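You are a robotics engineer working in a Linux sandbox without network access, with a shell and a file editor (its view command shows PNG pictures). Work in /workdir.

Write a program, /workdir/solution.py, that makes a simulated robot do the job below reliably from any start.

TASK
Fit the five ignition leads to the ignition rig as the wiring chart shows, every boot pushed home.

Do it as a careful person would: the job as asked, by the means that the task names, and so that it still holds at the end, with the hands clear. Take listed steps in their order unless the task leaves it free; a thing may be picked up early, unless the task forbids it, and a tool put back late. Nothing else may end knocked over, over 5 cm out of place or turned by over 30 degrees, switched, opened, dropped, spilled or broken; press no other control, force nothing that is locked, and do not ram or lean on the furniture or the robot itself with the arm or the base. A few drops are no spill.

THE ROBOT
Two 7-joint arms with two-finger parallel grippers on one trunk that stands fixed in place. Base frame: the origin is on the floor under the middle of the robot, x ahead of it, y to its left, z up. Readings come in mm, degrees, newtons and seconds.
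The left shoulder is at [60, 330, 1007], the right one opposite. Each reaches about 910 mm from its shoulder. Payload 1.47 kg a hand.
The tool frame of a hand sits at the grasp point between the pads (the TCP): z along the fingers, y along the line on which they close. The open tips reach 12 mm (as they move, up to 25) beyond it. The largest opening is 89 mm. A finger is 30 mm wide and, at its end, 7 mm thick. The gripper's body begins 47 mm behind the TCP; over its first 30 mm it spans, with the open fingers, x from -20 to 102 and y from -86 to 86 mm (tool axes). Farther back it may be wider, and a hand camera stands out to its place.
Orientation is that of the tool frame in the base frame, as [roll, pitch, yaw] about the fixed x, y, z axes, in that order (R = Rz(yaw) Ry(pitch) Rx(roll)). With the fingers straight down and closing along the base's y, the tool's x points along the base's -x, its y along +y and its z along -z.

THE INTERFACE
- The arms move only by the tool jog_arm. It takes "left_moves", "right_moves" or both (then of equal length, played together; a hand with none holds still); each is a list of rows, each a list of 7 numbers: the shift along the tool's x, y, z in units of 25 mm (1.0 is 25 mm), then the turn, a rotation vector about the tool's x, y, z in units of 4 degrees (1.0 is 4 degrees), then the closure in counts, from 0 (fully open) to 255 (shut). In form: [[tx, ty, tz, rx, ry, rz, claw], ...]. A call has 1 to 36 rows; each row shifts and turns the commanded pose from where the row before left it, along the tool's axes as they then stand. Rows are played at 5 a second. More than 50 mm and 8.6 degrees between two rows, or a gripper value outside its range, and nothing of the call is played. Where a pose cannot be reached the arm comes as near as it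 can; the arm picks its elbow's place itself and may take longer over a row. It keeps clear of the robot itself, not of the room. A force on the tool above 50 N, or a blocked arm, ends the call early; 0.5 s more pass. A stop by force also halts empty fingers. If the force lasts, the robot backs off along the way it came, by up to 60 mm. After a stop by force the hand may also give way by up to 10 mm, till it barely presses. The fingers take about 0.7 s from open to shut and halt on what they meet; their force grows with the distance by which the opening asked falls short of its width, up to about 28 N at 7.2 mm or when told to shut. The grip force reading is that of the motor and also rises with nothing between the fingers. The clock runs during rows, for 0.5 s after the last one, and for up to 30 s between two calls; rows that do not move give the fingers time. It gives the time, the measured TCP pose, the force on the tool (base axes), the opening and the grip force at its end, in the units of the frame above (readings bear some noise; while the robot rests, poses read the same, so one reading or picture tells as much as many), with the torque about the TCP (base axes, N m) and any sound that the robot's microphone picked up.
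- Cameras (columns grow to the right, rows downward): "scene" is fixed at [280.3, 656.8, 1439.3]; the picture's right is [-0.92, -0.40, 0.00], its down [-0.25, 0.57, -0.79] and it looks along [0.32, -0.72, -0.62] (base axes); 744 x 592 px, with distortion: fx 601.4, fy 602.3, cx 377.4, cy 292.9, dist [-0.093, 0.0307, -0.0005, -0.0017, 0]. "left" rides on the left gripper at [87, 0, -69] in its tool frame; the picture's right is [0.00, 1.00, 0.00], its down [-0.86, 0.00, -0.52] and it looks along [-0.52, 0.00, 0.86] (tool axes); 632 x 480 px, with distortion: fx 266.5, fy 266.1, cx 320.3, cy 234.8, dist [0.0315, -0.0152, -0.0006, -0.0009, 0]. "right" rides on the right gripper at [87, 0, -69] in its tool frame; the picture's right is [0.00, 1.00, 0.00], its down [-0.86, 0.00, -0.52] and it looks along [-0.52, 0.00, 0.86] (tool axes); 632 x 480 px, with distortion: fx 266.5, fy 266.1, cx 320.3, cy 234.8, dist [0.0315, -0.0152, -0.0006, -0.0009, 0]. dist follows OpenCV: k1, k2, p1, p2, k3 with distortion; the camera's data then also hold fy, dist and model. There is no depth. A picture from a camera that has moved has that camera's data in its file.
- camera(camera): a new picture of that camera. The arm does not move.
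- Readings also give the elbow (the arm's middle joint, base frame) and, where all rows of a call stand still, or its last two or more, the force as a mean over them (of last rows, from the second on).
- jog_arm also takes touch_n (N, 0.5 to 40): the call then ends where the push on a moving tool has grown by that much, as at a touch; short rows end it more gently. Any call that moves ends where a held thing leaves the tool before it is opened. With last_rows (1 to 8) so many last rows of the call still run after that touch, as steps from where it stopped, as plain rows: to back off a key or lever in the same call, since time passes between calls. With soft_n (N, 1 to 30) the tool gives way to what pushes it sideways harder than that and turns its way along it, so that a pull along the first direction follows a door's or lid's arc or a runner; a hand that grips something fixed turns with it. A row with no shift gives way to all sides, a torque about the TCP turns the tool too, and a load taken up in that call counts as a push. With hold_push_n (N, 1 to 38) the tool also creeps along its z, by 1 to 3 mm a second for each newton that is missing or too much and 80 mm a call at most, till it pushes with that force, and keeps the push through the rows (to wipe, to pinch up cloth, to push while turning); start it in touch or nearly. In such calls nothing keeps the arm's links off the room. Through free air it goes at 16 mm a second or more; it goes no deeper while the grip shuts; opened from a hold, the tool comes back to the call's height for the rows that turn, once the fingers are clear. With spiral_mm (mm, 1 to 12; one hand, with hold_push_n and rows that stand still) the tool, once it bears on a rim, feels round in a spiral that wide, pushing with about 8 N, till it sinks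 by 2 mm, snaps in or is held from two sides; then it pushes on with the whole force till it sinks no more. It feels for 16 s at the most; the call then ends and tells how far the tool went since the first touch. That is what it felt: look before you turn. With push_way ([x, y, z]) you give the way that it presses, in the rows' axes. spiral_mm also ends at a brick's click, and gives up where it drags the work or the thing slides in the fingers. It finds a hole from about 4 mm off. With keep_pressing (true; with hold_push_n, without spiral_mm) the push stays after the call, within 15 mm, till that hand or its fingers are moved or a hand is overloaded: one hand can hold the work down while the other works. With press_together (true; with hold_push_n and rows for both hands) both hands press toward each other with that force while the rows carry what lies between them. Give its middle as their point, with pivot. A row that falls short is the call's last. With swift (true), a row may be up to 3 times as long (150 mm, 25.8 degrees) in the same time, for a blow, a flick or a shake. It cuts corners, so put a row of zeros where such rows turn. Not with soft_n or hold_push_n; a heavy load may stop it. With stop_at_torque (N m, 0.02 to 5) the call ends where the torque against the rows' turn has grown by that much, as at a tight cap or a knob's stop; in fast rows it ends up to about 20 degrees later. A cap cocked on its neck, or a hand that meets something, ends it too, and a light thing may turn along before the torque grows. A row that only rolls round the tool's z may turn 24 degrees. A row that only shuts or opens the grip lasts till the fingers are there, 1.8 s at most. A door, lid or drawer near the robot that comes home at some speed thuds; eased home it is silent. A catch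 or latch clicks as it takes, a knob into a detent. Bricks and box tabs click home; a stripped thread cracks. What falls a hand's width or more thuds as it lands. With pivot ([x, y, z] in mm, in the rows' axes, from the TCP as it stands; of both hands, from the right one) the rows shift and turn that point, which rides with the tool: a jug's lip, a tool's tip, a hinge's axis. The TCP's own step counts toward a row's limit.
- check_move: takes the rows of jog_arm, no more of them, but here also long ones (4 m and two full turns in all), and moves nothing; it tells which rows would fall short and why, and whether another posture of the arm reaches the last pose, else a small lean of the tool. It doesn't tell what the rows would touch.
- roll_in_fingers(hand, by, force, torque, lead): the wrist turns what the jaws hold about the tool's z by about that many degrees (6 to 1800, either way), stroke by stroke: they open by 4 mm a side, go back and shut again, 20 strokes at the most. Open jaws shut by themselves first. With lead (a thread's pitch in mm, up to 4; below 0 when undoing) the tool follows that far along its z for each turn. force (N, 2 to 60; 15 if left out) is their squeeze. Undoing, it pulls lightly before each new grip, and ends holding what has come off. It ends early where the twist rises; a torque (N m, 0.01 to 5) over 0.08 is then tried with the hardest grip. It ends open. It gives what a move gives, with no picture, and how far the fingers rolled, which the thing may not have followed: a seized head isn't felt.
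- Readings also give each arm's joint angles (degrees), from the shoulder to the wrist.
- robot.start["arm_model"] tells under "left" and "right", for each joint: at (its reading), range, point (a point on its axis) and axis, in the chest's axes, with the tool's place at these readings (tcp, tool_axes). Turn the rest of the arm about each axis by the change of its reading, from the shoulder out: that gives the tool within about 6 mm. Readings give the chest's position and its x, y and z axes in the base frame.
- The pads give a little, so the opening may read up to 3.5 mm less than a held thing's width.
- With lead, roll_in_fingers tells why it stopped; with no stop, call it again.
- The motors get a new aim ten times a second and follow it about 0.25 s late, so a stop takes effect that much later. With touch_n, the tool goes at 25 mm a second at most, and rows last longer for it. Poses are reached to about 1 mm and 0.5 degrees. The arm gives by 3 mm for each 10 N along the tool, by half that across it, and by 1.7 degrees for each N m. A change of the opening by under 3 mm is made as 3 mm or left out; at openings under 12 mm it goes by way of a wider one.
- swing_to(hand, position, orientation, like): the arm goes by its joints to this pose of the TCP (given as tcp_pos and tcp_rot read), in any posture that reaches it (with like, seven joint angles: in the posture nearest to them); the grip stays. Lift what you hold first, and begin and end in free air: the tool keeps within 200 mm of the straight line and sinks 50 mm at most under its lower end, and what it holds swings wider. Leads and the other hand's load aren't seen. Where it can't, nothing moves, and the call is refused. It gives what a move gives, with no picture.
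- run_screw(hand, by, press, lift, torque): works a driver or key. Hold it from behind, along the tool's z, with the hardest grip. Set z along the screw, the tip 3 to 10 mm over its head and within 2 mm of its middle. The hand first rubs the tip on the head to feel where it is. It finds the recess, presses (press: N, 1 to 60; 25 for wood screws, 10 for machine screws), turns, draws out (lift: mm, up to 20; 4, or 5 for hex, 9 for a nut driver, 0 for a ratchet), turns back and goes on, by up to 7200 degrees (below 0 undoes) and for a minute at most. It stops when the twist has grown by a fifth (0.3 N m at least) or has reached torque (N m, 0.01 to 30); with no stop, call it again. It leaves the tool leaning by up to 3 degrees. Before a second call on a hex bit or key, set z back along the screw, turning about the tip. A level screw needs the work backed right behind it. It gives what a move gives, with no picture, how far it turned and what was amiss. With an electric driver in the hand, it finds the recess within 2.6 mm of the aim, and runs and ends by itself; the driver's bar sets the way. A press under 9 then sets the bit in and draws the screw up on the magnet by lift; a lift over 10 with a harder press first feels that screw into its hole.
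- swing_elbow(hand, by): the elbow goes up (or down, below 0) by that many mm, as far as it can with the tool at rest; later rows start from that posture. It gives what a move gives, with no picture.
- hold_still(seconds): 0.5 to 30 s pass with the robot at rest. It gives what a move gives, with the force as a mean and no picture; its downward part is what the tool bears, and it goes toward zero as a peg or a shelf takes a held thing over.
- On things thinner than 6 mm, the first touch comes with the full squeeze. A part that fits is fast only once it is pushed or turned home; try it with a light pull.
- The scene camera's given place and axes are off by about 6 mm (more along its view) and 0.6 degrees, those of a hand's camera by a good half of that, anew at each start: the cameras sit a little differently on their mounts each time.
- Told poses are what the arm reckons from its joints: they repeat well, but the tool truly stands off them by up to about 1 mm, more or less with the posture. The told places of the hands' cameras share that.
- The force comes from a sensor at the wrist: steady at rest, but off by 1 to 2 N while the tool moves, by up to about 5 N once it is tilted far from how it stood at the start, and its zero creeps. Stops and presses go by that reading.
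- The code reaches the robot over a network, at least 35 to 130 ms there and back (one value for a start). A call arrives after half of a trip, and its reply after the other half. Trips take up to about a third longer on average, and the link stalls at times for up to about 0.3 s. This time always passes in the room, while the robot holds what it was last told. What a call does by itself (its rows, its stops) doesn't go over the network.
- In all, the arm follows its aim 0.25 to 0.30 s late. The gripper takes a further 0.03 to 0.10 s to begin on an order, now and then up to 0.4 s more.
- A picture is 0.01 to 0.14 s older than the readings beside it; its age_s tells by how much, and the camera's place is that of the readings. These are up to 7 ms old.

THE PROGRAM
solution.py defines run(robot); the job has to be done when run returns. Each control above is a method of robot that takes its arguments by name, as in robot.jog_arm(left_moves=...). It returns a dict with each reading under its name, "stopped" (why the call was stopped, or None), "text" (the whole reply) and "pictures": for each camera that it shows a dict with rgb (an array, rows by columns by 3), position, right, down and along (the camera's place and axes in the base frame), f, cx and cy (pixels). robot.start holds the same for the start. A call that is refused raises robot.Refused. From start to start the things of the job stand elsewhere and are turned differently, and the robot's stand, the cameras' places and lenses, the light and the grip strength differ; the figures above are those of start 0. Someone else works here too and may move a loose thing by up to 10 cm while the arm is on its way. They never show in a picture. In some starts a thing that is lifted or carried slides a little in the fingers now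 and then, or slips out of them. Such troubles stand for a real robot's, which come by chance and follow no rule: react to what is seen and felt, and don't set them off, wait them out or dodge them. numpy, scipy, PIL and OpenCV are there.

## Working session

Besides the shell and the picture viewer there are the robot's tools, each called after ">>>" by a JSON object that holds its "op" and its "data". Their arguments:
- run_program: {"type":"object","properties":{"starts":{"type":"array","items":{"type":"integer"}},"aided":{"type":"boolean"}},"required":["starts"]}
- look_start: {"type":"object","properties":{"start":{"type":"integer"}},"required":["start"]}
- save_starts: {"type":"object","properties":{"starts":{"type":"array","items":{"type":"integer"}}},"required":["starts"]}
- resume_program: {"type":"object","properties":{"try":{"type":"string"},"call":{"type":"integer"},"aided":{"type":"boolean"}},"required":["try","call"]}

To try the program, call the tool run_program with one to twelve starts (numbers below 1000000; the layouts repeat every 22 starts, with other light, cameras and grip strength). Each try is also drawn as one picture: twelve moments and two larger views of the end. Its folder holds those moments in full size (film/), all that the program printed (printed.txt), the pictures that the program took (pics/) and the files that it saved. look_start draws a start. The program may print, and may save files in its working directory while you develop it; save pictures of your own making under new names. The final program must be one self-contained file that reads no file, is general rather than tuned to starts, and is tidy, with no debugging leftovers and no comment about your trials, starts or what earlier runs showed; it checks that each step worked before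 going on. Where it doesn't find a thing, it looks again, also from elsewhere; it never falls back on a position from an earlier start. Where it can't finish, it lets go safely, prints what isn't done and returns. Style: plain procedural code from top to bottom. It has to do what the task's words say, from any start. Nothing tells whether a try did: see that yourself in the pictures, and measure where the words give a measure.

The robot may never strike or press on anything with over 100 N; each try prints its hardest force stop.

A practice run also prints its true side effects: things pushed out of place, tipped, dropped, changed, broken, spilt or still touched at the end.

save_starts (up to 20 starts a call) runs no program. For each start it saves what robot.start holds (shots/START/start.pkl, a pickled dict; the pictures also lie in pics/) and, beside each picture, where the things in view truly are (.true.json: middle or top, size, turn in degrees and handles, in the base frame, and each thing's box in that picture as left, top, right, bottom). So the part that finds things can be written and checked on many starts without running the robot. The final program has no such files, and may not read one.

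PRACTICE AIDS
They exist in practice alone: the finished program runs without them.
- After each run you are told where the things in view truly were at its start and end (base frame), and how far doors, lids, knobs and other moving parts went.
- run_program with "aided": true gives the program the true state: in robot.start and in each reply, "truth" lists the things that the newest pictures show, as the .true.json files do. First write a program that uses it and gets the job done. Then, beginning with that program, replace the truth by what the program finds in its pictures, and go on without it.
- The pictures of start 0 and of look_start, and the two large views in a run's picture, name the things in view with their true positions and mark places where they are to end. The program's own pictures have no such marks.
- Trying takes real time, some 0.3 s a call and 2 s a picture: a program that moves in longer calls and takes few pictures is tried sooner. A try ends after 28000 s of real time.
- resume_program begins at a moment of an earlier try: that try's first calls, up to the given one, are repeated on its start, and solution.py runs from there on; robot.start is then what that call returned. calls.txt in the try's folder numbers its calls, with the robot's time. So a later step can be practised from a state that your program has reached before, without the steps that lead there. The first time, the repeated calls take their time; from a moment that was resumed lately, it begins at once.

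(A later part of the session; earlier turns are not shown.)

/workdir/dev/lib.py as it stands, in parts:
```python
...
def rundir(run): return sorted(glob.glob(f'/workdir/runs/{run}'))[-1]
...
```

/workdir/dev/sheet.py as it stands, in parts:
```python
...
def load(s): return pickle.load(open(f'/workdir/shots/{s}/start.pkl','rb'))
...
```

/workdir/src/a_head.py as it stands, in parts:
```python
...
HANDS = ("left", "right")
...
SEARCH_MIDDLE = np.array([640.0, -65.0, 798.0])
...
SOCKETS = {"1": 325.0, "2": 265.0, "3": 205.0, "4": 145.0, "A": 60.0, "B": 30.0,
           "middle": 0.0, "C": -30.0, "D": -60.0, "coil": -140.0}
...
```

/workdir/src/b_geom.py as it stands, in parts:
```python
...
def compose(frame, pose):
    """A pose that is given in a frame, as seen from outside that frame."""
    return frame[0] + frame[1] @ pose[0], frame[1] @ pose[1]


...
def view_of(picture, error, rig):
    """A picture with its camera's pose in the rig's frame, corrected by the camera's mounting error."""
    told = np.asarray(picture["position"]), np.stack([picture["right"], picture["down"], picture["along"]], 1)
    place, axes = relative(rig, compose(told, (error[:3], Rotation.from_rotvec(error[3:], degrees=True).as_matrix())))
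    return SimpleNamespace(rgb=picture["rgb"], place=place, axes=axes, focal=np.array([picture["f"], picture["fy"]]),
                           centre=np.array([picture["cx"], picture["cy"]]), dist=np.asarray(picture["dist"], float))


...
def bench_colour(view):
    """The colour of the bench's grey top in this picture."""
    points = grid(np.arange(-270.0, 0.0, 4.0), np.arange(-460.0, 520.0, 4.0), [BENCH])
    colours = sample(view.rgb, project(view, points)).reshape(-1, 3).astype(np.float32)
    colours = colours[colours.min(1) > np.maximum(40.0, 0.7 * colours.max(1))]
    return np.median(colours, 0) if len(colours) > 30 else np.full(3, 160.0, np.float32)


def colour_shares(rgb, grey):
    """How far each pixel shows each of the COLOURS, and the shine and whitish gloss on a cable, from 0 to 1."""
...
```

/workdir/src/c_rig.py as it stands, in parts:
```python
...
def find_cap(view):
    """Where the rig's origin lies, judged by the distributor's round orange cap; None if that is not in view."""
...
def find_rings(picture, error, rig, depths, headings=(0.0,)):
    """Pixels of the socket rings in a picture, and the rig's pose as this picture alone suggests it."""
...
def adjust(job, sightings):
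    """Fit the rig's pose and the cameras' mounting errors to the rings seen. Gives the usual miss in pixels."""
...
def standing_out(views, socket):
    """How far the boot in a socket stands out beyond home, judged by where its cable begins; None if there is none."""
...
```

>>> {"op": "run_program", "data": {"starts": [144,145,146,147,148,149,150,151,152,153,181,160]}}

```text
start 144: the program ran to its end; ended at 743 s after 462 calls; force stops 0; side effects: none; picture: runs/035_start144/film.png
truly, at the start (base frame, mm): plug lead middle [448.0, 185.0, 746.0]; long boot middle [435.0, 459.0, 748.0], turned 0.0 degrees; short boot middle [493.0, -73.0, 754.0], turned 19.0 degrees; plug lead middle [449.0, 97.0, 744.0]; long boot middle [470.0, 370.0, 748.0], turned -4.0 degrees; short boot middle [425.0, -166.0, 747.0], turned -3.0 degrees; plug lead middle [501.0, 51.0, 744.0]; long boot middle [522.0, 324.0, 748.0], turned -5.0 degrees; short boot middle [476.0, -212.0, 747.0], turned -5.0 degrees; plug lead middle [625.0, 52.0, 744.0]; long boot middle [603.0, 325.0, 748.0], turned 4.0 degrees; short boot middle [641.0, -211.0, 747.0], turned 4.0 degrees; coil lead middle [581.0, -35.0, 744.0]; short boot middle [593.0, 133.0, 747.0], turned -5.0 degrees; short boot middle [565.0, -203.0, 747.0], turned -5.0 degrees
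truly, at the end (base frame, mm): plug lead middle [520.0, 149.0, 769.0]; long boot middle [656.0, 240.0, 798.0], turned -88.0 degrees; short boot middle [660.0, 65.0, 797.0], turned 96.0 degrees; plug lead middle [527.0, 225.0, 780.0]; long boot middle [656.0, 360.0, 798.0], turned -87.0 degrees; short boot middle [660.0, 95.0, 798.0], turned 95.0 degrees; plug lead middle [540.0, 137.0, 781.0]; long boot middle [657.0, 300.0, 798.0], turned -88.0 degrees; short boot middle [660.0, -25.0, 798.0], turned 91.0 degrees; plug lead middle [527.0, 80.0, 767.0]; long boot middle [657.0, 180.0, 798.0], turned -88.0 degrees; short boot middle [660.0, 5.0, 798.0], turned 95.0 degrees; coil lead middle [570.0, -34.0, 795.0]; short boot middle [660.0, 35.0, 798.0], turned -90.0 degrees; short boot middle [660.0, -105.0, 798.0], turned -90.0 degrees; box of valve collets middle [580.0, -470.0, 756.0], turned -90.0 degrees
All five leads are fitted.

start 145: the program ran to its end; ended at 756 s after 505 calls; force stops 0; side effects: none; picture: runs/035_start145/film.png
truly, at the start (base frame, mm): plug lead middle [340.0, 14.0, 744.0]; long boot middle [326.0, 288.0, 748.0], turned 3.0 degrees; short boot middle [349.0, -249.0, 747.0], turned 5.0 degrees; plug lead middle [371.0, 109.0, 744.0]; long boot middle [375.0, 383.0, 748.0], turned -3.0 degrees; short boot middle [386.0, -153.0, 747.0], turned 9.0 degrees; plug lead middle [537.0, 222.0, 746.0]; long boot middle [568.0, 493.0, 748.0], turned -3.0 degrees; short boot middle [478.0, -35.0, 748.0], turned -19.0 degrees; plug lead middle [476.0, 55.0, 744.0]; long boot middle [509.0, 327.0, 748.0], turned -7.0 degrees; short boot middle [439.0, -206.0, 747.0], turned -7.0 degrees; coil lead middle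 [537.0, 67.0, 745.0]; short boot middle [466.0, 216.0, 749.0], turned 29.0 degrees; short boot middle [562.0, -98.0, 747.0], turned 1.0 degrees
truly, at the end (base frame, mm): plug lead middle [419.0, 149.0, 771.0]; long boot middle [556.0, 240.0, 798.0], turned -90.0 degrees; short boot middle [560.0, 65.0, 798.0], turned 94.0 degrees; plug lead middle [427.0, 226.0, 779.0]; long boot middle [557.0, 360.0, 798.0], turned -88.0 degrees; short boot middle [559.0, 95.0, 797.0], turned 94.0 degrees; plug lead middle [427.0, 108.0, 773.0]; long boot middle [557.0, 180.0, 798.0], turned -90.0 degrees; short boot middle [560.0, 5.0, 798.0], turned 100.0 degrees; plug lead middle [444.0, 137.0, 767.0]; long boot middle [557.0, 300.0, 798.0], turned -88.0 degrees; short boot middle [559.0, -25.0, 797.0], turned 94.0 degrees; coil lead middle [460.0, 75.0, 748.0]; short boot middle [367.0, 216.0, 748.0], turned 31.0 degrees; short boot middle [547.0, -69.0, 747.0], turned -148.0 degrees; box of valve collets middle [480.0, -470.0, 756.0], turned -90.0 degrees
Trying again, as a finger came down on something.
Trying again, as the lead does not lie free.
Trying again, as the lead does not lie free.
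Trying again, as the blue lead cannot be taken.
Trying again, as the blue lead cannot be taken.
Trying again, as the lead does not lie free.
Trying again, as the lead does not lie free.
Trying again, as the blue lead cannot be taken.
Trying again, as the blue lead cannot be taken.
Trying again, as the lead does not lie free.
Trying again, as the lead does not lie free.
Trying again, as the blue lead cannot be taken.
Trying again, as the blue lead cannot be taken.
Giving up: too many tries have failed.
Not done: no boot is surely home in middle, coil.

start 146: the program ran to its end; ended at 763 s after 480 calls; force stops 0; side effects: none; picture: runs/035_start146/film.png
truly, at the start (base frame, mm): plug lead middle [421.0, 110.0, 744.0]; long boot middle [412.0, 384.0, 748.0], turned 1.0 degrees; short boot middle [424.0, -154.0, 747.0], turned 1.0 degrees; plug lead middle [564.0, 47.0, 748.0]; long boot middle [587.0, 321.0, 748.0], turned -5.0 degrees; short boot middle [527.0, -214.0, 748.0], turned 171.0 degrees; plug lead middle [556.0, 236.0, 745.0]; long boot middle [484.0, 499.0, 748.0], turned 9.0 degrees; short boot middle [644.0, -12.0, 748.0], turned 13.0 degrees; plug lead middle [530.0, 157.0, 746.0]; long boot middle [562.0, 429.0, 749.0], turned -12.0 degrees; short boot middle [508.0, -105.0, 747.0], turned -1.0 degrees; coil lead middle [619.0, 62.0, 744.0]; short boot middle [620.0, 231.0, 747.0], turned 0.0 degrees; short boot middle [610.0, -106.0, 747.0], turned -3.0 degrees
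truly, at the end (base frame, mm): plug lead middle [527.0, 225.0, 781.0]; long boot middle [657.0, 360.0, 798.0], turned -87.0 degrees; short boot middle [660.0, 95.0, 798.0], turned 95.0 degrees; plug lead middle [537.0, 135.0, 783.0]; long boot middle [657.0, 299.0, 798.0], turned 92.0 degrees; short boot middle [660.0, -25.0, 798.0], turned -89.0 degrees; plug lead middle [522.0, 98.0, 772.0]; long boot middle [657.0, 180.0, 798.0], turned -89.0 degrees; short boot middle [659.0, 4.0, 798.0], turned 95.0 degrees; plug lead middle [524.0, 164.0, 772.0]; long boot middle [657.0, 240.0, 798.0], turned 89.0 degrees; short boot middle [660.0, 65.0, 798.0], turned 89.0 degrees; coil lead middle [570.0, -36.0, 793.0]; short boot middle [659.0, 35.0, 798.0], turned -89.0 degrees; short boot middle [660.0, -105.0, 798.0], turned 92.0 degrees; box of valve collets middle [580.0, -470.0, 756.0], turned -90.0 degrees
Trying again, as a finger came down on something.
All five leads are fitted.

start 147: the program ran to its end; ended at 714 s after 436 calls; force stops 0; side effects: none; picture: runs/035_start147/film.png
truly, at the start (base frame, mm): plug lead middle [389.0, 36.0, 746.0]; long boot middle [362.0, 308.0, 748.0], turned 3.0 degrees; short boot middle [441.0, -222.0, 753.0], turned 21.0 degrees; plug lead middle [405.0, -32.0, 744.0]; long boot middle [426.0, 241.0, 748.0], turned -5.0 degrees; short boot middle [367.0, -293.0, 747.0], turned -11.0 degrees; plug lead middle [485.0, -54.0, 748.0]; long boot middle [541.0, 214.0, 749.0], turned -17.0 degrees; short boot middle [427.0, -311.0, 747.0], turned 166.0 degrees; plug lead middle [493.0, 15.0, 745.0]; long boot middle [500.0, 289.0, 749.0], turned -2.0 degrees; short boot middle [498.0,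 -246.0, 748.0], turned 8.0 degrees; coil lead middle [551.0, -94.0, 744.0]; short boot middle [558.0, 74.0, 747.0], turned -3.0 degrees; short boot middle [540.0, -262.0, 747.0], turned -3.0 degrees
truly, at the end (base frame, mm): plug lead middle [471.0, -6.0, 768.0]; long boot middle [607.0, 80.0, 798.0], turned -89.0 degrees; short boot middle [610.0, -96.0, 798.0], turned 95.0 degrees; plug lead middle [477.0, 125.0, 780.0]; long boot middle [606.0, 260.0, 797.0], turned -87.0 degrees; short boot middle [610.0, -5.0, 798.0], turned 93.0 degrees; plug lead middle [479.0, 55.0, 775.0]; long boot middle [606.0, 140.0, 798.0], turned -91.0 degrees; short boot middle [610.0, -35.0, 798.0], turned -90.0 degrees; plug lead middle [487.0, 38.0, 780.0]; long boot middle [606.0, 199.0, 798.0], turned 90.0 degrees; short boot middle [610.0, -125.0, 798.0], turned 88.0 degrees; coil lead middle [521.0, -135.0, 793.0]; short boot middle [610.0, -65.0, 798.0], turned -88.0 degrees; short boot middle [610.0, -205.0, 798.0], turned 90.0 degrees; box of valve collets middle [530.0, -570.0, 756.0], turned -90.0 degrees
All five leads are fitted.

start 148: the program ran to its end; ended at 669 s after 418 calls; force stops 0; side effects: none; picture: runs/035_start148/film.png
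truly, at the start (base frame, mm): plug lead middle [459.0, 143.0, 744.0]; long boot middle [475.0, 417.0, 748.0], turned -4.0 degrees; short boot middle [440.0, -120.0, 747.0], turned -4.0 degrees; plug lead middle [521.0, -97.0, 746.0]; long boot middle [483.0, 174.0, 748.0], turned 3.0 degrees; short boot middle [574.0, -355.0, 747.0], turned 13.0 degrees; plug lead middle [514.0, -1.0, 748.0]; long boot middle [494.0, 270.0, 748.0], turned 11.0 degrees; short boot middle [495.0, -264.0, 748.0], turned 175.0 degrees; plug lead middle [624.0, -63.0, 744.0]; long boot middle [618.0, 211.0, 748.0], turned 1.0 degrees; short boot middle [624.0, -327.0, 747.0], turned 1.0 degrees; coil lead middle [587.0, -65.0, 744.0]; short boot middle [579.0, 103.0, 747.0], turned 2.0 degrees; short boot middle [592.0, -234.0, 747.0], turned 2.0 degrees
truly, at the end (base frame, mm): plug lead middle [520.0, 50.0, 772.0]; long boot middle [657.0, 140.0, 798.0], turned -89.0 degrees; short boot middle [660.0, -35.0, 798.0], turned 91.0 degrees; plug lead middle [540.0, 37.0, 782.0]; long boot middle [657.0, 200.0, 798.0], turned -88.0 degrees; short boot middle [660.0, -125.0, 798.0], turned 92.0 degrees; plug lead middle [525.0, 125.0, 783.0]; long boot middle [656.0, 260.0, 798.0], turned 92.0 degrees; short boot middle [659.0, -5.0, 798.0], turned -87.0 degrees; plug lead middle [521.0, -11.0, 768.0]; long boot middle [657.0, 80.0, 798.0], turned -87.0 degrees; short boot middle [660.0, -96.0, 798.0], turned 94.0 degrees; coil lead middle [571.0, -136.0, 792.0]; short boot middle [660.0, -65.0, 798.0], turned -88.0 degrees; short boot middle [660.0, -205.0, 798.0], turned 91.0 degrees; box of valve collets middle [580.0, -570.0, 756.0], turned -90.0 degrees
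All five leads are fitted.

start 149: the program ran to its end; ended at 779 s after 455 calls; force stops 0; side effects: none; picture: runs/035_start149/film.png
truly, at the start (base frame, mm): plug lead middle [438.0, 24.0, 744.0]; long boot middle [428.0, 298.0, 748.0], turned 1.0 degrees; short boot middle [441.0, -240.0, 747.0], turned 1.0 degrees; plug lead middle [541.0, -61.0, 744.0]; long boot middle [578.0, 210.0, 755.0], turned -6.0 degrees; short boot middle [526.0, -324.0, 747.0], turned -1.0 degrees; plug lead middle [638.0, 89.0, 771.0]; long boot middle [636.0, 356.0, 748.0], turned 174.0 degrees; short boot middle [714.0, -153.0, 814.0], turned 25.0 degrees; plug lead middle [579.0, 86.0, 744.0]; long boot middle [571.0, 359.0, 748.0], turned -2.0 degrees; short boot middle [565.0, -177.0, 747.0], turned -9.0 degrees; coil lead middle [603.0, -137.0, 744.0]; short boot middle [597.0, 31.0, 748.0], turned 3.0 degrees; short boot middle [612.0, -306.0, 747.0], turned 4.0 degrees
truly, at the end (base frame, mm): plug lead middle [528.0, 124.0, 779.0]; long boot middle [657.0, 260.0, 798.0], turned -88.0 degrees; short boot middle [660.0, -5.0, 798.0], turned 94.0 degrees; plug lead middle [520.0, -9.0, 769.0]; long boot middle [656.0, 80.0, 798.0], turned -89.0 degrees; short boot middle [660.0, -96.0, 798.0], turned 94.0 degrees; plug lead middle [540.0, 37.0, 781.0]; long boot middle [657.0, 200.0, 798.0], turned -88.0 degrees; short boot middle [660.0, -125.0, 798.0], turned 91.0 degrees; plug lead middle [519.0, 49.0, 771.0]; long boot middle [656.0, 140.0, 798.0], turned -88.0 degrees; short boot middle [660.0, -35.0, 798.0], turned 91.0 degrees; coil lead middle [570.0, -136.0, 792.0]; short boot middle [660.0, -65.0, 798.0], turned -89.0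 degrees; short boot middle [659.0, -205.0, 798.0], turned 89.0 degrees; box of valve collets middle [580.0, -570.0, 756.0], turned -90.0 degrees
All five leads are fitted.

start 150: the program ran to its end; ended at 798 s after 481 calls; force stops 0; side effects: none; picture: runs/035_start150/film.png
truly, at the start (base frame, mm): plug lead middle [404.0, 91.0, 744.0]; long boot middle [428.0, 364.0, 748.0], turned -8.0 degrees; short boot middle [386.0, -172.0, 747.0], turned -4.0 degrees; plug lead middle [470.0, -114.0, 749.0]; long boot middle [380.0, 145.0, 748.0], turned -155.0 degrees; short boot middle [533.0, -370.0, 748.0], turned 3.0 degrees; plug lead middle [445.0, -20.0, 744.0]; long boot middle [448.0, 254.0, 748.0], turned 4.0 degrees; short boot middle [440.0, -282.0, 747.0], turned 5.0 degrees; plug lead middle [525.0, 10.0, 746.0]; long boot middle [502.0, 282.0, 748.0], turned 0.0 degrees; short boot middle [599.0, -240.0, 748.0], turned 13.0 degrees; coil lead middle [557.0, -69.0, 744.0]; short boot middle [535.0, 98.0, 747.0], turned 7.0 degrees; short boot middle [576.0, -236.0, 748.0], turned 8.0 degrees
truly, at the end (base frame, mm): plug lead middle [469.0, -1.0, 773.0]; long boot middle [606.0, 90.0, 798.0], turned -88.0 degrees; short boot middle [610.0, -86.0, 798.0], turned 94.0 degrees; plug lead middle [470.0, -57.0, 772.0]; long boot middle [606.0, 30.0, 798.0], turned 90.0 degrees; short boot middle [610.0, -145.0, 797.0], turned 86.0 degrees; plug lead middle [489.0, -14.0, 784.0]; long boot middle [607.0, 150.0, 798.0], turned -89.0 degrees; short boot middle [610.0, -175.0, 798.0], turned 90.0 degrees; plug lead middle [478.0, 75.0, 778.0]; long boot middle [607.0, 210.0, 798.0], turned -87.0 degrees; short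 boot middle [609.0, -55.0, 798.0], turned 93.0 degrees; coil lead middle [546.0, -28.0, 744.0]; short boot middle [511.0, 137.0, 747.0], turned 13.0 degrees; short boot middle [571.0, -194.0, 747.0], turned 8.0 degrees; box of valve collets middle [530.0, -620.0, 756.0], turned -90.0 degrees
Trying again, as the blue lead cannot be taken.
Trying again, as the blue lead cannot be taken.
Trying again, as the blue lead cannot be taken.
Trying again, as the blue lead cannot be taken.
Trying again, as the blue lead cannot be taken.
Trying again, as the blue lead cannot be taken.
Trying again, as the blue lead cannot be taken.
Trying again, as the blue lead cannot be taken.
Trying again, as the blue lead cannot be taken.
Trying again, as the blue lead cannot be taken.
Trying again, as the blue lead cannot be taken.
Trying again, as the blue lead cannot be taken.
Giving up: too many tries have failed.
Not done: no boot is surely home in middle, coil.

start 151: the program ran to its end; ended at 760 s after 458 calls; force stops 0; side effects: none; picture: runs/035_start151/film.png
truly, at the start (base frame, mm): plug lead middle [476.0, 59.0, 744.0]; long boot middle [467.0, 332.0, 748.0], turned 1.0 degrees; short boot middle [480.0, -205.0, 747.0], turned 1.0 degrees; plug lead middle [561.0, -112.0, 746.0]; long boot middle [507.0, 157.0, 748.0], turned 8.0 degrees; short boot middle [598.0, -372.0, 747.0], turned 6.0 degrees; plug lead middle [543.0, 56.0, 744.0]; long boot middle [549.0, 329.0, 748.0], turned 0.0 degrees; short boot middle [501.0, -203.0, 747.0], turned -13.0 degrees; plug lead middle [604.0, -60.0, 748.0]; long boot middle [629.0, 212.0, 748.0], turned 179.0 degrees; short boot middle [533.0, -311.0, 748.0], turned -25.0 degrees; coil lead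 middle [640.0, -136.0, 744.0]; short boot middle [651.0, 32.0, 747.0], turned -4.0 degrees; short boot middle [626.0, -304.0, 747.0], turned -4.0 degrees
truly, at the end (base frame, mm): plug lead middle [587.0, -16.0, 783.0]; long boot middle [707.0, 150.0, 798.0], turned -90.0 degrees; short boot middle [710.0, -175.0, 798.0], turned -91.0 degrees; plug lead middle [569.0, 1.0, 771.0]; long boot middle [706.0, 90.0, 798.0], turned -89.0 degrees; short boot middle [710.0, -85.0, 798.0], turned 92.0 degrees; plug lead middle [577.0, 75.0, 779.0]; long boot middle [706.0, 210.0, 797.0], turned -88.0 degrees; short boot middle [709.0, -55.0, 798.0], turned 93.0 degrees; plug lead middle [570.0, -60.0, 770.0]; long boot middle [706.0, 30.0, 798.0], turned 88.0 degrees; short boot middle [710.0, -146.0, 798.0], turned 92.0 degrees; coil lead middle [620.0, -185.0, 795.0]; short boot middle [710.0, -115.0, 798.0], turned -89.0 degrees; short boot middle [709.0, -255.0, 798.0], turned 85.0 degrees; box of valve collets middle [630.0, -620.0, 756.0], turned -90.0 degrees
All five leads are fitted.

start 152: the program ran to its end; ended at 951 s after 558 calls; force stops 0; side effects: none; picture: runs/035_start152/film.png
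truly, at the start (base frame, mm): plug lead middle [381.0, -2.0, 744.0]; long boot middle [366.0, 272.0, 748.0], turned 2.0 degrees; short boot middle [389.0, -266.0, 747.0], turned 2.0 degrees; plug lead middle [444.0, -90.0, 744.0]; long boot middle [419.0, 183.0, 748.0], turned 5.0 degrees; short boot middle [479.0, -352.0, 747.0], turned 11.0 degrees; plug lead middle [493.0, 2.0, 747.0]; long boot middle [466.0, 274.0, 748.0], turned 0.0 degrees; short boot middle [562.0, -250.0, 748.0], turned 9.0 degrees; plug lead middle [565.0, 67.0, 744.0]; long boot middle [597.0, 339.0, 748.0], turned -8.0 degrees; short boot middle [513.0, -190.0, 748.0], turned -15.0 degrees; coil lead middle [531.0, -152.0, 747.0]; short boot middle [504.0, 13.0, 747.0], turned 12.0 degrees; short boot middle [534.0, -320.0, 747.0], turned -180.0 degrees
truly, at the end (base frame, mm): plug lead middle [491.0, -16.0, 782.0]; long boot middle [606.0, 149.0, 798.0], turned -88.0 degrees; short boot middle [609.0, -175.0, 798.0], turned 93.0 degrees; plug lead middle [478.0, 75.0, 779.0]; long boot middle [607.0, 210.0, 798.0], turned -87.0 degrees; short boot middle [610.0, -55.0, 798.0], turned 91.0 degrees; plug lead middle [470.0, -59.0, 769.0]; long boot middle [606.0, 30.0, 798.0], turned -88.0 degrees; short boot middle [610.0, -146.0, 798.0], turned 95.0 degrees; plug lead middle [470.0, -1.0, 771.0]; long boot middle [607.0, 90.0, 798.0], turned -88.0 degrees; short boot middle [610.0, -85.0, 798.0], turned 92.0 degrees; coil lead middle [521.0, -186.0, 792.0]; short boot middle [610.0, -115.0, 798.0], turned -90.0 degrees; short boot middle [610.0, -255.0, 798.0], turned -92.0 degrees; box of valve collets middle [530.0, -620.0, 756.0], turned -90.0 degrees
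Trying again, as the lead does not lie free.
Trying again, as the lead slipped out of the right hand.
Trying again, as a boot is no longer where it was seen.
All five leads are fitted.

start 153: the program ran to its end; ended at 747 s after 467 calls; force stops 0; side effects: none; picture: runs/035_start153/film.png
truly, at the start (base frame, mm): plug lead middle [480.0, -14.0, 744.0]; long boot middle [532.0, 255.0, 748.0], turned -12.0 degrees; short boot middle [425.0, -272.0, 747.0], turned -12.0 degrees; plug lead middle [402.0, 174.0, 744.0]; long boot middle [388.0, 448.0, 748.0], turned 2.0 degrees; short boot middle [409.0, -90.0, 747.0], turned 2.0 degrees; plug lead middle [565.0, -7.0, 744.0]; long boot middle [587.0, 266.0, 748.0], turned -6.0 degrees; short boot middle [540.0, -269.0, 747.0], turned -5.0 degrees; plug lead middle [546.0, 136.0, 745.0]; long boot middle [581.0, 408.0, 748.0], turned -8.0 degrees; short boot middle [517.0, -126.0, 748.0], turned -13.0 degrees; coil lead middle [537.0, -30.0, 746.0]; short boot middle [606.0, 123.0, 748.0], turned -35.0 degrees; short boot middle [465.0, -182.0, 747.0], turned -25.0 degrees
truly, at the end (base frame, mm): plug lead middle [490.0, 86.0, 781.0]; long boot middle [607.0, 250.0, 798.0], turned -88.0 degrees; short boot middle [610.0, -75.0, 798.0], turned 91.0 degrees; plug lead middle [477.0, 174.0, 779.0]; long boot middle [606.0, 310.0, 798.0], turned -88.0 degrees; short boot middle [610.0, 45.0, 798.0], turned 94.0 degrees; plug lead middle [470.0, 100.0, 772.0]; long boot middle [607.0, 190.0, 798.0], turned -88.0 degrees; short boot middle [610.0, 15.0, 798.0], turned 88.0 degrees; plug lead middle [470.0, 43.0, 768.0]; long boot middle [606.0, 130.0, 798.0], turned -89.0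 degrees; short boot middle [610.0, -45.0, 798.0], turned 98.0 degrees; coil lead middle [521.0, -86.0, 791.0]; short boot middle [610.0, -15.0, 798.0], turned -89.0 degrees; short boot middle [610.0, -155.0, 798.0], turned 92.0 degrees; box of valve collets middle [530.0, -520.0, 756.0], turned -90.0 degrees
All five leads are fitted.

start 181: the program ran to its end; ended at 809 s after 469 calls; force stops 0; side effects: none; picture: runs/035_start181/film.png
truly, at the start (base frame, mm): plug lead middle [333.0, 61.0, 744.0]; long boot middle [331.0, 335.0, 748.0], turned 0.0 degrees; short boot middle [328.0, -202.0, 747.0], turned 0.0 degrees; plug lead middle [474.0, 204.0, 745.0]; long boot middle [411.0, 471.0, 748.0], turned 13.0 degrees; short boot middle [523.0, -55.0, 754.0], turned 10.0 degrees; plug lead middle [522.0, 5.0, 744.0]; long boot middle [486.0, 277.0, 748.0], turned 8.0 degrees; short boot middle [554.0, -256.0, 747.0], turned 9.0 degrees; plug lead middle [436.0, 101.0, 744.0]; long boot middle [454.0, 374.0, 749.0], turned -10.0 degrees; short boot middle [420.0, -162.0, 747.0], turned -3.0 degrees; coil lead middle [507.0, -70.0, 747.0]; short boot middle [554.0, 92.0, 748.0], turned 169.0 degrees; short boot middle [483.0, -236.0, 747.0], turned -5.0 degrees
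truly, at the end (base frame, mm): plug lead middle [440.0, 87.0, 782.0]; long boot middle [557.0, 250.0, 798.0], turned -88.0 degrees; short boot middle [560.0, -75.0, 798.0], turned 91.0 degrees; plug lead middle [420.0, 102.0, 771.0]; long boot middle [557.0, 190.0, 798.0], turned -89.0 degrees; short boot middle [560.0, 15.0, 798.0], turned 95.0 degrees; plug lead middle [421.0, 44.0, 769.0]; long boot middle [557.0, 130.0, 798.0], turned -89.0 degrees; short boot middle [560.0, -46.0, 798.0], turned 94.0 degrees; plug lead middle [428.0, 174.0, 780.0]; long boot middle [557.0, 310.0, 798.0], turned -88.0 degrees; short boot middle [560.0, 45.0, 798.0], turned 92.0 degrees; coil lead middle [471.0, -85.0, 794.0]; short boot middle [560.0, -15.0, 798.0], turned 89.0 degrees; short boot middle [560.0, -155.0, 798.0], turned 90.0 degrees; box of valve collets middle [480.0, -520.0, 756.0], turned -90.0 degrees
All five leads are fitted.

start 160: the program ran to its end; ended at 823 s after 491 calls; force stops 0; side effects: none; picture: runs/035_start160/film.png
truly, at the start (base frame, mm): plug lead middle [489.0, -85.0, 744.0]; long boot middle [554.0, 181.0, 750.0], turned 175.0 degrees; short boot middle [430.0, -343.0, 750.0], turned -177.0 degrees; plug lead middle [407.0, 33.0, 744.0]; long boot middle [392.0, 307.0, 748.0], turned 3.0 degrees; short boot middle [416.0, -230.0, 747.0], turned 3.0 degrees; plug lead middle [465.0, -1.0, 744.0]; long boot middle [465.0, 273.0, 748.0], turned -1.0 degrees; short boot middle [446.0, -263.0, 754.0], turned 7.0 degrees; plug lead middle [464.0, -15.0, 748.0]; long boot middle [485.0, 257.0, 748.0], turned 171.0 degrees; short boot middle [487.0, -276.0, 747.0], turned -173.0 degrees; coil lead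 middle [586.0, -110.0, 744.0]; short boot middle [583.0, 58.0, 747.0], turned 1.0 degrees; short boot middle [587.0, -279.0, 747.0], turned 1.0 degrees
truly, at the end (base frame, mm): plug lead middle [488.0, 50.0, 774.0]; long boot middle [607.0, 210.0, 798.0], turned -90.0 degrees; short boot middle [610.0, -55.0, 798.0], turned -89.0 degrees; plug lead middle [470.0, 15.0, 774.0]; long boot middle [607.0, 90.0, 798.0], turned -90.0 degrees; short boot middle [610.0, -85.0, 798.0], turned 92.0 degrees; plug lead middle [494.0, -3.0, 773.0]; long boot middle [607.0, 150.0, 798.0], turned -87.0 degrees; short boot middle [610.0, -174.0, 798.0], turned 90.0 degrees; plug lead middle [480.0, -22.0, 777.0]; long boot middle [606.0, 31.0, 798.0], turned 89.0 degrees; short boot middle [610.0, -145.0, 798.0], turned 87.0 degrees; coil lead middle [521.0, -185.0, 793.0]; short boot middle [610.0, -115.0, 798.0], turned -89.0 degrees; short boot middle [610.0, -255.0, 798.0], turned 92.0 degrees; box of valve collets middle [530.0, -620.0, 756.0], turned -90.0 degrees
All five leads are fitted.
```

```bash
cd /workdir; python - <<'E'
import cv2, numpy as np, glob
rows=[]
for s in (145,150):
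    fs=sorted(glob.glob(f'runs/035_start{s}/pics/*_[lr]*.png'))[-4:]
    print(fs)
    rows.append(np.hstack([cv2.imread(f) for f in (fs[3],fs[2],fs[0])]))
cv2.imwrite('v/m1.png', np.vstack(rows))
E
cat src/z_dev.py; cat dev/lib.py; cat dev/t42.py; cat dev/mkexp.py; cat dev/surveys.py
```

```text
['runs/035_start145/pics/546_left.png', 'runs/035_start145/pics/548_left.png', 'runs/035_start145/pics/550_right.png', 'runs/035_start145/pics/552_right.png']
['runs/035_start150/pics/522_left.png', 'runs/035_start150/pics/524_left.png', 'runs/035_start150/pics/526_right.png', 'runs/035_start150/pics/529_right.png']


def log(*a):
    with open('log.txt', 'a') as f:
        with np.printoptions(precision=1, suppress=True, linewidth=200):
            print(*a, file=f)


def callers(depth, count=4):
    import sys
    f = sys._getframe(depth); names = []
    while f is not None and len(names) < count:
        if f.f_code.co_name not in ('play', 'try_move', 'move', 'nudge', '<module>', '<listcomp>', 'take_picture', 'look'):
            names.append(f.f_code.co_name)
        f = f.f_back
    return names


def trace(job, rows, options):
    r = job.reading
    job.calls = getattr(job, 'calls', 0) + 1
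    extra = [l[:200] for l in r['text'].split('\n') if not l.startswith(('t:', 'left_', 'right_', 'chest', 'stopped')) and 'joints allow' not in l]
    parts = []
    for hand in rows:
        p, a = pose_of(job, hand)
        e = Rotation.from_matrix(a @ np.diag([-1., 1, -1])).as_euler('ZXY', degrees=True)
        parts += [hand[0].upper(), p, np.array([e[0], -e[2], e[1]]), 'F', force_on(job, hand), 'w', r[hand + '_width'], 'J', np.rint(r[hand + '_joint angles']).astype(int)]
    log('  #%d' % job.calls, r['t'], callers(2, 1)[0], *parts, (r['stopped'] or '')[11:90], extra or '')


def keep(job, hand, reply):
    import pickle
    job.count = getattr(job, 'count', 0) + 1
    job.calls = getattr(job, 'calls', 0) + 1
    names = callers(2)
    p = dict(reply['pictures'][hand]); p['rgb'] = cv2.imencode('.png', p['rgb'])[1]
    pickle.dump(dict(cam=hand, picture=p, truth=reply.get('truth'), reading={k: v for k, v in job.reading.items() if k not in ('pictures', 'truth')},
                     error=job.camera_error[hand], rig=job.rig, held=dict(job.held), seated=sorted(job.seated),
                     tag=' '.join(names)), open('snap%03d.pkl' % job.count, 'wb'))
    log('  #%d pic' % job.calls, job.count, hand, names[:2])
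    job.truth = reply.get('truth')
    return reply['pictures'][hand]


def true_boot(job, near):
    t = job.truth
    if not t:
        return None
    t = t['things'] if isinstance(t, dict) else t
    boots = [dict(b, c=relative(job.rig, (np.array(b['centre'], float), np.eye(3)))[0]) for b in t if 'boot' in b['name']]
    return min(boots, key=lambda b: length(b['c'] - near)) if boots else None


def log_truth(job, tag, boot):
    b = true_boot(job, boot.centre)
    if b:
        log('   TRUTH', tag, boot.kind.radius, 'est', boot.centre, round(boot.heading, 1), round(boot.pitch, 1), 'err(along,across,z)',
            (boot.centre - b['c']) @ turn_about_z(boot.heading), 'yaw', b['yaw'], 'tilt', b['tilt'])


def log_held(job, hand, tag):
    place, axes = pose_of(job, hand)
    g = job.held[hand]
    b = true_boot(job, place + axes @ g.offset)
    if b:
        log('   HELD', tag, hand, 'assumed', g.offset, g.lean, 'true-assumed', (b['c'] - place) @ axes - g.offset, 'yaw', b['yaw'], 'tilt', b['tilt'])


def log_leads(job, leads):
    for lead in leads:
        log('   LEAD', lead.colour, 'bur', round(lead.buried, 1), *[(h[0], b.centre[:2].round().tolist(), int(b.heading)) for h, b in lead.ends.items()])
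import sys,glob,pickle,os,time
sys.path.insert(0,'/workdir/dev')
import numpy as np,cv2
np.set_printoptions(precision=2,suppress=True,linewidth=170)
for _f in sorted(glob.glob('/workdir/src/[a-y]_*.py')):
    exec(compile(open(_f).read(),_f,'exec'),globals())
def trace(*a,**k): pass
def log(*a): pass
def log_truth(*a,**k): pass
def rundir(run): return sorted(glob.glob(f'/workdir/runs/{run}'))[-1]
def snap(run,n): return _ld(f'{rundir(run)}/snap{n:03d}.pkl')
def _ld(f):
    r=pickle.load(open(f,'rb')); r['picture']['rgb']=cv2.imdecode(r['picture']['rgb'],1); r['file']=f
    if r['rig'] is None: r['rig']=(np.array([640.,-65,798]),0.)
    if np.ndim(r['rig'][1])==0: r['rig']=(r['rig'][0],turn_about_z(r['rig'][1]))
    v=r['view']=view_of(r['picture'],r['error'],r['rig']); v.shares=colour_shares(v.rgb,bench_colour(v))
    t=r.get('truth'); r['things']=(t['things'] if isinstance(t,dict) else t) or []
    for t in r['things']:
        if 'centre' in t: t['c']=relative(r['rig'],(np.array(t['centre'],float),np.eye(3)))[0]
    return r
def snaps(run,tag=''):
    return [_ld(f) for f in sorted(glob.glob(rundir(run)+'/snap*.pkl')) if tag in pickle.load(open(f,'rb'))['tag']]
def save(name,im): cv2.imwrite('/workdir/v/'+name+'.png',np.ascontiguousarray(im[:,:,::-1]) if im.ndim==3 else im)
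def tile(ims,cols):
    W=max(i.shape[1] for i in ims);H=max(i.shape[0] for i in ims)
    ims=[np.pad(i if i.ndim==3 else np.dstack([i]*3),((0,H-i.shape[0]+2),(0,W-i.shape[1]+2),(0,0))) for i in ims]
    while len(ims)%cols: ims.append(ims[0]*0)
    return np.vstack([np.hstack(ims[i:i+cols]) for i in range(0,len(ims),cols)])
def layout_dir(L):
    return [d for d in sorted(glob.glob(f'/workdir/runs/*_start{44+L}')) if os.path.basename(d)[:3] in ('009','010','011')][0].split('/')[-1]
def truth_boots(ss):
    return list({tuple(t['centre']):t for s in ss for t in s['things'] if 'boot' in t['name']}.values())
def rgb_map(views):
    P=grid(MAP_X,MAP_Y,[MAP_HEIGHT]); best=np.full(P.shape[:2],1e9); im=np.zeros(P.shape,np.uint8)
    for v in views:
        d=np.where(in_picture(v,P,2),length(P-v.place),2e9); m=d<best; best[m]=d[m]
        im[m]=np.clip(sample(v.rgb,project(v,P))[m]/bench_colour(v)*170,0,255)
    return im
def px(p): return (int(round(p[1]-MAP_Y[0])),int(round(p[0]-MAP_X[0])))
PAL=[(0,255,0),(255,255,0),(0,255,255),(255,0,255),(255,255,255),(0,0,0),(255,140,0),(120,0,255),(0,120,0),(0,0,120)]
def draw_leads(im,leads):
    for l,c in zip(leads,PAL*2):
        cv2.polylines(im,[np.array([px(p) for p in l.path])],False,c,2)
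        for b in l.ends.values(): cv2.line(im,px(tail_of(b)),px(point_on(b,b.kind.tip)),c,3); cv2.circle(im,px(b.centre),5 if b.kind==LONG else 3,c,-1)
    return im
def upright(im,text='',sc=1.0):
    im=cv2.resize(np.ascontiguousarray(im[::-1,::-1]),None,fx=sc,fy=sc,interpolation=cv2.INTER_AREA if sc<1 else cv2.INTER_CUBIC)
    cv2.putText(im,text,(5,18),0,0.55,(0,255,0),2); return im
lib_ld=_ld
# planner choices offline on given survey steps
from lib import *
def mkjob(ss,seated=None):
    return SimpleNamespace(rig=ss[0]['rig'],seated=set(ss[0]['seated']) if seated is None else seated,failures=[],shifts=0,setbacks=0,held={},sockets={},chance=np.random.default_rng(0))
run=sys.argv[1]
fs=[f for f in sorted(glob.glob(rundir(run)+'/snap*.pkl')) if 'survey' in pickle.load(open(f,'rb'))['tag']]
order=[('4','C'),('3','B'),('2','D'),('1','A')]
ims=[]
for k in map(int,sys.argv[2:]):
    ss=[lib_ld(f) for f in fs[4*k:4*k+4]]
    job=mkjob(ss); vs=[s['view'] for s in ss]
    leads=loose_leads(job,vs)
    print('step',k,sorted(job.seated),[(l.colour,list(l.ends),has_strayed(job,l)) for l in leads])
    for l in leads:
        if has_strayed(job,l):
            s=job.seated; job.seated=set(); job.heights=height_map(job,job.shares,[b for q in leads for b in q.ends.values()])
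            print('  holds',[(g.part.centre[:2].round().tolist(),g.behind) for g in holds_on(job,l,*l.ends)]); job.seated=s
    nxt=[o for o in order if o[0] not in job.seated]
    if nxt:
        for c in red_choices(job,dict(zip(HANDS,nxt[0])),leads):
            print('   CHOICE', round(c[0], 1), c[1].__name__, *([c[3]['left'].part.centre[:2]] if c[1] is fit_red else [c[2].part.centre[:2]] if c[1] is hoist else [round(c[2].cost, 1)] + ([c[2].grasp.part.centre[:2], c[2].place[:2]] if c[2].cost < np.inf else [])))
    ims.append(upright(draw_leads(rgb_map(vs),leads),'step %d'%k,0.8))
save('m1',tile(ims,1))
# usage: mkexp.py RUN SNAP  -> prints the header of an experiment run() with that run's rig and cameras
from lib import *
s=snap(sys.argv[1],int(sys.argv[2]))
fs=sorted(glob.glob(rundir(sys.argv[1])+'/snap*.pkl'))
err={}
for f in fs[::-1]:
    r=pickle.load(open(f,'rb')); err.setdefault(r['cam'],r['error'])
    if len(err)==2: break
print(f'''

def new_job(robot):
    return SimpleNamespace(robot=robot, reading=robot.hold_still(seconds=0.5), rig=(np.array({s['rig'][0].tolist()}), np.array({s['rig'][1].tolist()})), held={{}}, seated=set({s['seated']}), snapped=set({s['seated']}),
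                          opening={{hand: FULL_OPENING for hand in HANDS}}, camera_error={{"left": np.array({err['left'].tolist()}), "right": np.array({err['right'].tolist()})}},
                          shares=None, heights=None, sockets={{}}, failures=[], strangers=[], snaps=0, shifts=0, setbacks=0,
                          tries=Counter(), pushes=Counter(), chance=np.random.default_rng(0))
''')
from lib import *
run=sys.argv[1]; want=[int(a) for a in sys.argv[2:]]
fs=[f for f in sorted(glob.glob(rundir(run)+'/snap*.pkl')) if 'survey' in pickle.load(open(f,'rb'))['tag']]
ims=[]
for k in range(len(fs)//4):
    if want and k not in want: continue
    vs=[lib_ld(f)['view'] for f in fs[4*k:4*k+4]]
    ims.append(upright(rgb_map(vs),'step %d'%k,float(os.environ.get("SC",0.55))))
save('m1',tile(ims,int(os.environ.get("COLS",3))))
```

View /workdir/v/m1.png

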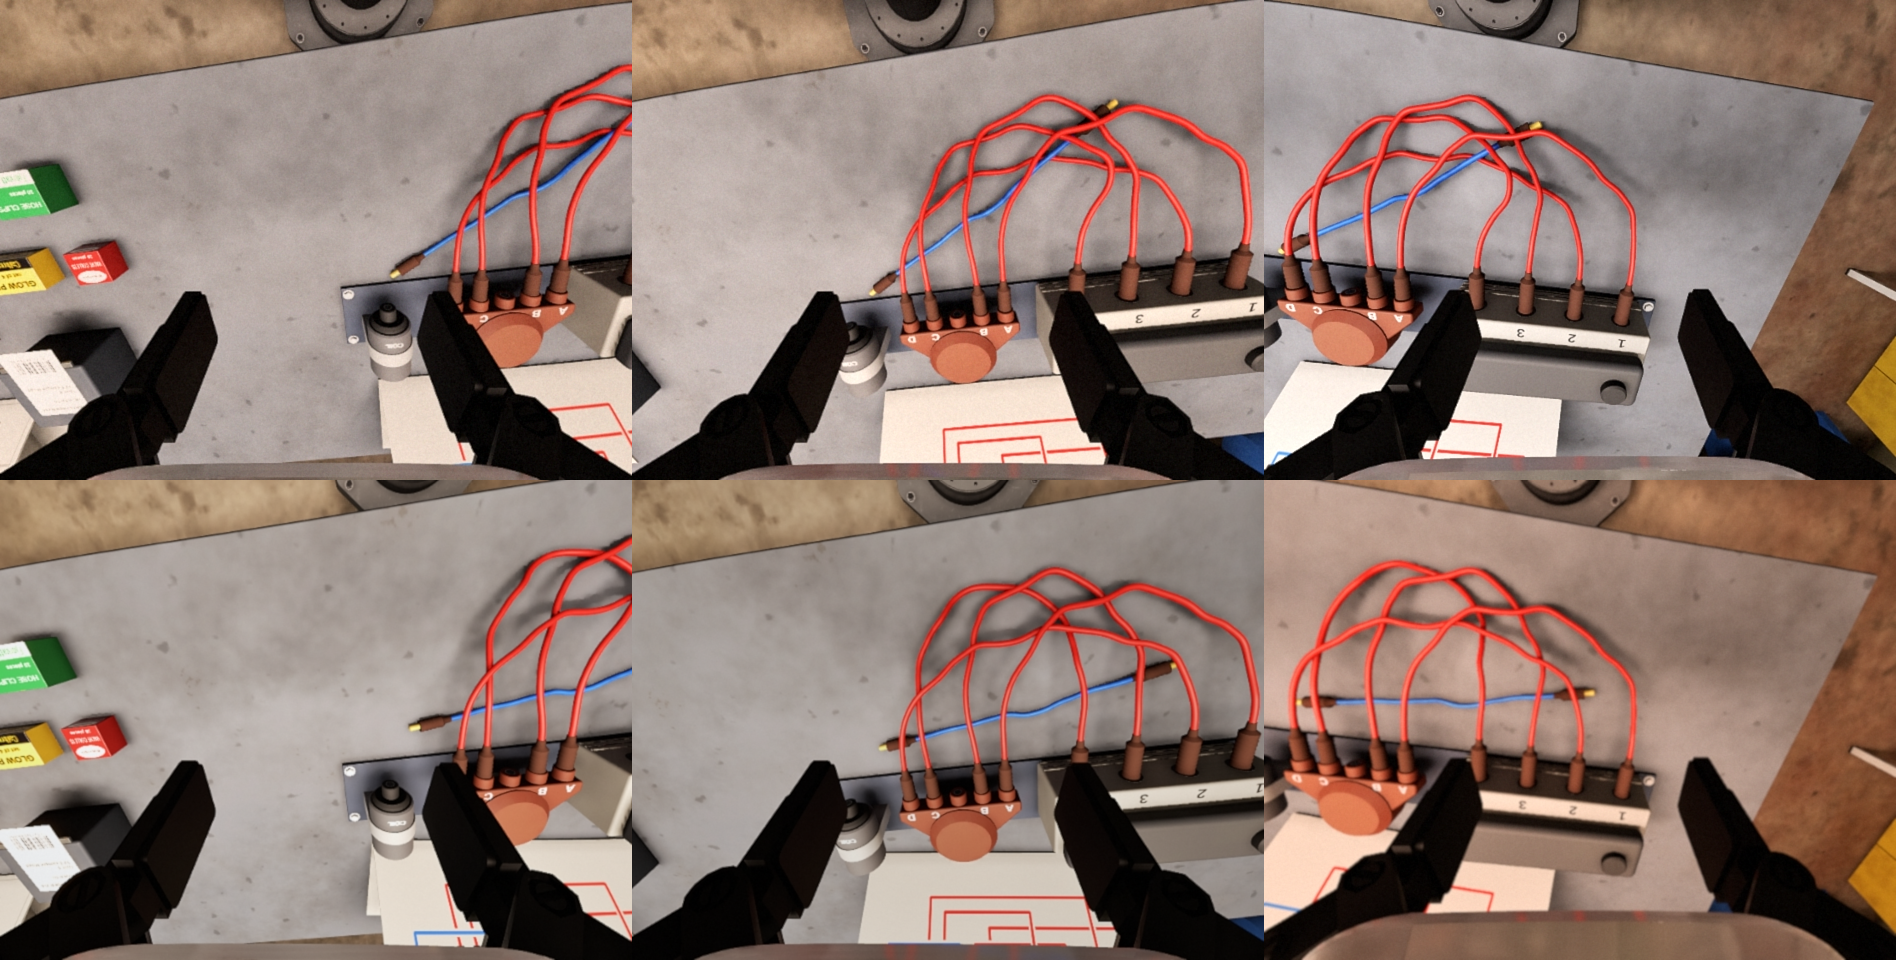

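```bash
cd /workdir/dev; cat ../runs/035_start145/pics/552_right.json; ls ../runs/035_start145/pics | head -40 | tr '\n' ' '; cat > frompics.py <<'E'
# makes snap files for a run of the final build, from its saved pictures
from lib import *
import json
for run in sys.argv[1:]:
    d=rundir(run); pics=[]
    for f in sorted(glob.glob(d+'/pics/*_[lr]*.png'),key=lambda f:int(os.path.basename(f).split('_')[0])):
        n,hand=os.path.basename(f)[:-4].split('_')
        if int(n)==0: continue
        p=json.load(open(f[:-3]+'json')); p['rgb']=cv2.imread(f)[:,:,::-1].copy(); p.setdefault('f',p.get('fx')); pics.append((int(n),hand,p))
    job=SimpleNamespace(rig=(SEARCH_MIDDLE,np.eye(3)),camera_error={h:np.zeros(6) for h in HANDS})
    origin=find_cap(view_of(pics[0][2],np.zeros(6),job.rig))
    rings,job.rig=find_rings(pics[1][2],np.zeros(6),compose(job.rig,(origin,np.eye(3))),np.arange(-20.,21,2.5),np.arange(-9.,10,3))
    S=[('right',pics[1][2],rings)]
    for n,hand,p in pics[2:12]:
        rings,_=find_rings(p,job.camera_error[hand],job.rig,np.arange(-12.,13,2))
        if len(rings)>=3: S.append((hand,p,rings)); miss=adjust(job,S)
    print(run,job.rig[0],miss)
    views=[view_of(p,job.camera_error[h],job.rig) for n,h,p in pics]
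    high=[abs(v.place[2]-271)<15 and abs(v.place[0]+200)<40 for v in views]
    tags=['other']*len(pics); seated={}
    i=0
    while i<len(pics)-3:
        if all(high[i:i+4]) and [h for _,h,_ in pics[i:i+4]]==['left','left','right','right']:
            vs=views[i:i+4]
            for v in vs: v.shares=colour_shares(v.rgb,bench_colour(v))
            s=[k for k in SOCKETS if standing_out(vs,k) is not None]
            for v in vs: del v.shares
            for j in range(i,i+4): tags[j]='survey'; seated[j]=s
            i+=4
        else: i+=1
    last=[]; cams=[l.split()[0] for l in open(d+'/calls.txt') if 'camera' in l]
    for i,(n,hand,p) in enumerate(pics):
        last=seated.get(i,last)
        pickle.dump(dict(cam=hand,picture=dict(p,rgb=cv2.imencode('.png',p['rgb'])[1]),truth=None,reading={},error=job.camera_error[hand],rig=job.rig,held={},seated=last,tag=tags[i]),open(d+'/snap%03d.pkl'%(i+1),'wb'))
        if tags[i]=='survey' and (sum(t=='survey' for t in tags[:i+1])%4==0): print('  survey',sum(t=='survey' for t in tags[:i+1])//4-1,'snap',i+1,'call',cams[i],''.join(last))
E
python frompics.py 035_start145 035_start150; SC=0.6 COLS=2 python surveys.py 035_start145 0 1 2 3 4 5; cp ../v/m1.png ../v/m2.png; SC=0.6 COLS=2 python surveys.py 035_start150 0 1 2 3 4 5 6 7
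```

```text
{"position": [349.9, -162.0, 1068.9], "right": [0.1348, 0.9909, 0.0054], "down": [0.9118, -0.1262, 0.3908], "along": [0.3879, -0.0477, -0.9205], "f": 266.5, "cx": 320.3, "cy": 234.8, "fy": 266.1, "dist": [0.0315, -0.0152, -0.0006, -0.0009, 0], "model": "radial", "age_s": 0.044}000_left.json 000_left.png 000_right.json 000_right.png 000_scene.json 000_scene.png 005_right.json 005_right.png 008_right.json 008_right.png 010_right.json 010_right.png 013_right.json 013_right.png 015_right.json 015_right.png 018_right.json 018_right.png 020_right.json 020_right.png 024_left.json 024_left.png 026_left.json 026_left.png 029_left.json 029_left.png 031_left.json 031_left.png 034_left.json 034_left.png 039_right.json 039_right.png 046_left.json 046_left.png 048_left.json 048_left.png 050_right.json 050_right.png 053_right.json 053_right.png 035_start145 [569.52  34.89 797.65] 0.11107486068851813
  survey 0 snap 17 call 42 
  survey 1 snap 27 call 119 4C
  survey 2 snap 33 call 139 4C
  survey 3 snap 43 call 210 34BC
  survey 4 snap 53 call 281 234BCD
  survey 5 snap 63 call 351 1234ABCD
  survey 6 snap 69 call 367 1234ABCD
  survey 7 snap 75 call 383 1234ABCD
  survey 8 snap 79 call 394 1234ABCD
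  survey 9 snap 83 call 405 1234ABCD
  survey 10 snap 89 call 421 1234ABCD
  survey 11 snap 95 call 437 1234ABCD
  survey 12 snap 99 call 448 1234ABCD
  survey 13 snap 103 call 459 1234ABCD
  survey 14 snap 109 call 475 1234ABCD
  survey 15 snap 115 call 491 1234ABCD
  survey 16 snap 119 call 502 1234ABCD
035_start150 [ 619.96 -114.43  798.11] 0.21728585353716312
  survey 0 snap 17 call 42 
  survey 1 snap 27 call 113 4C
  survey 2 snap 37 call 183 34BC
  survey 3 snap 47 call 249 234BCD
  survey 4 snap 54 call 290 234BCD
  survey 5 snap 65 call 361 1234ABCD
  survey 6 snap 69 call 372 1234ABCD
  survey 7 snap 73 call 382 1234ABCD
  survey 8 snap 77 call 393 1234ABCD
  survey 9 snap 81 call 403 1234ABCD
  survey 10 snap 85 call 413 1234ABCD
  survey 11 snap 89 call 423 1234ABCD
  survey 12 snap 93 call 434 1234ABCD
  survey 13 snap 97 call 445 1234ABCD
  survey 14 snap 101 call 456 1234ABCD
  survey 15 snap 105 call 467 1234ABCD
  survey 16 snap 109 call 478 1234ABCD
```

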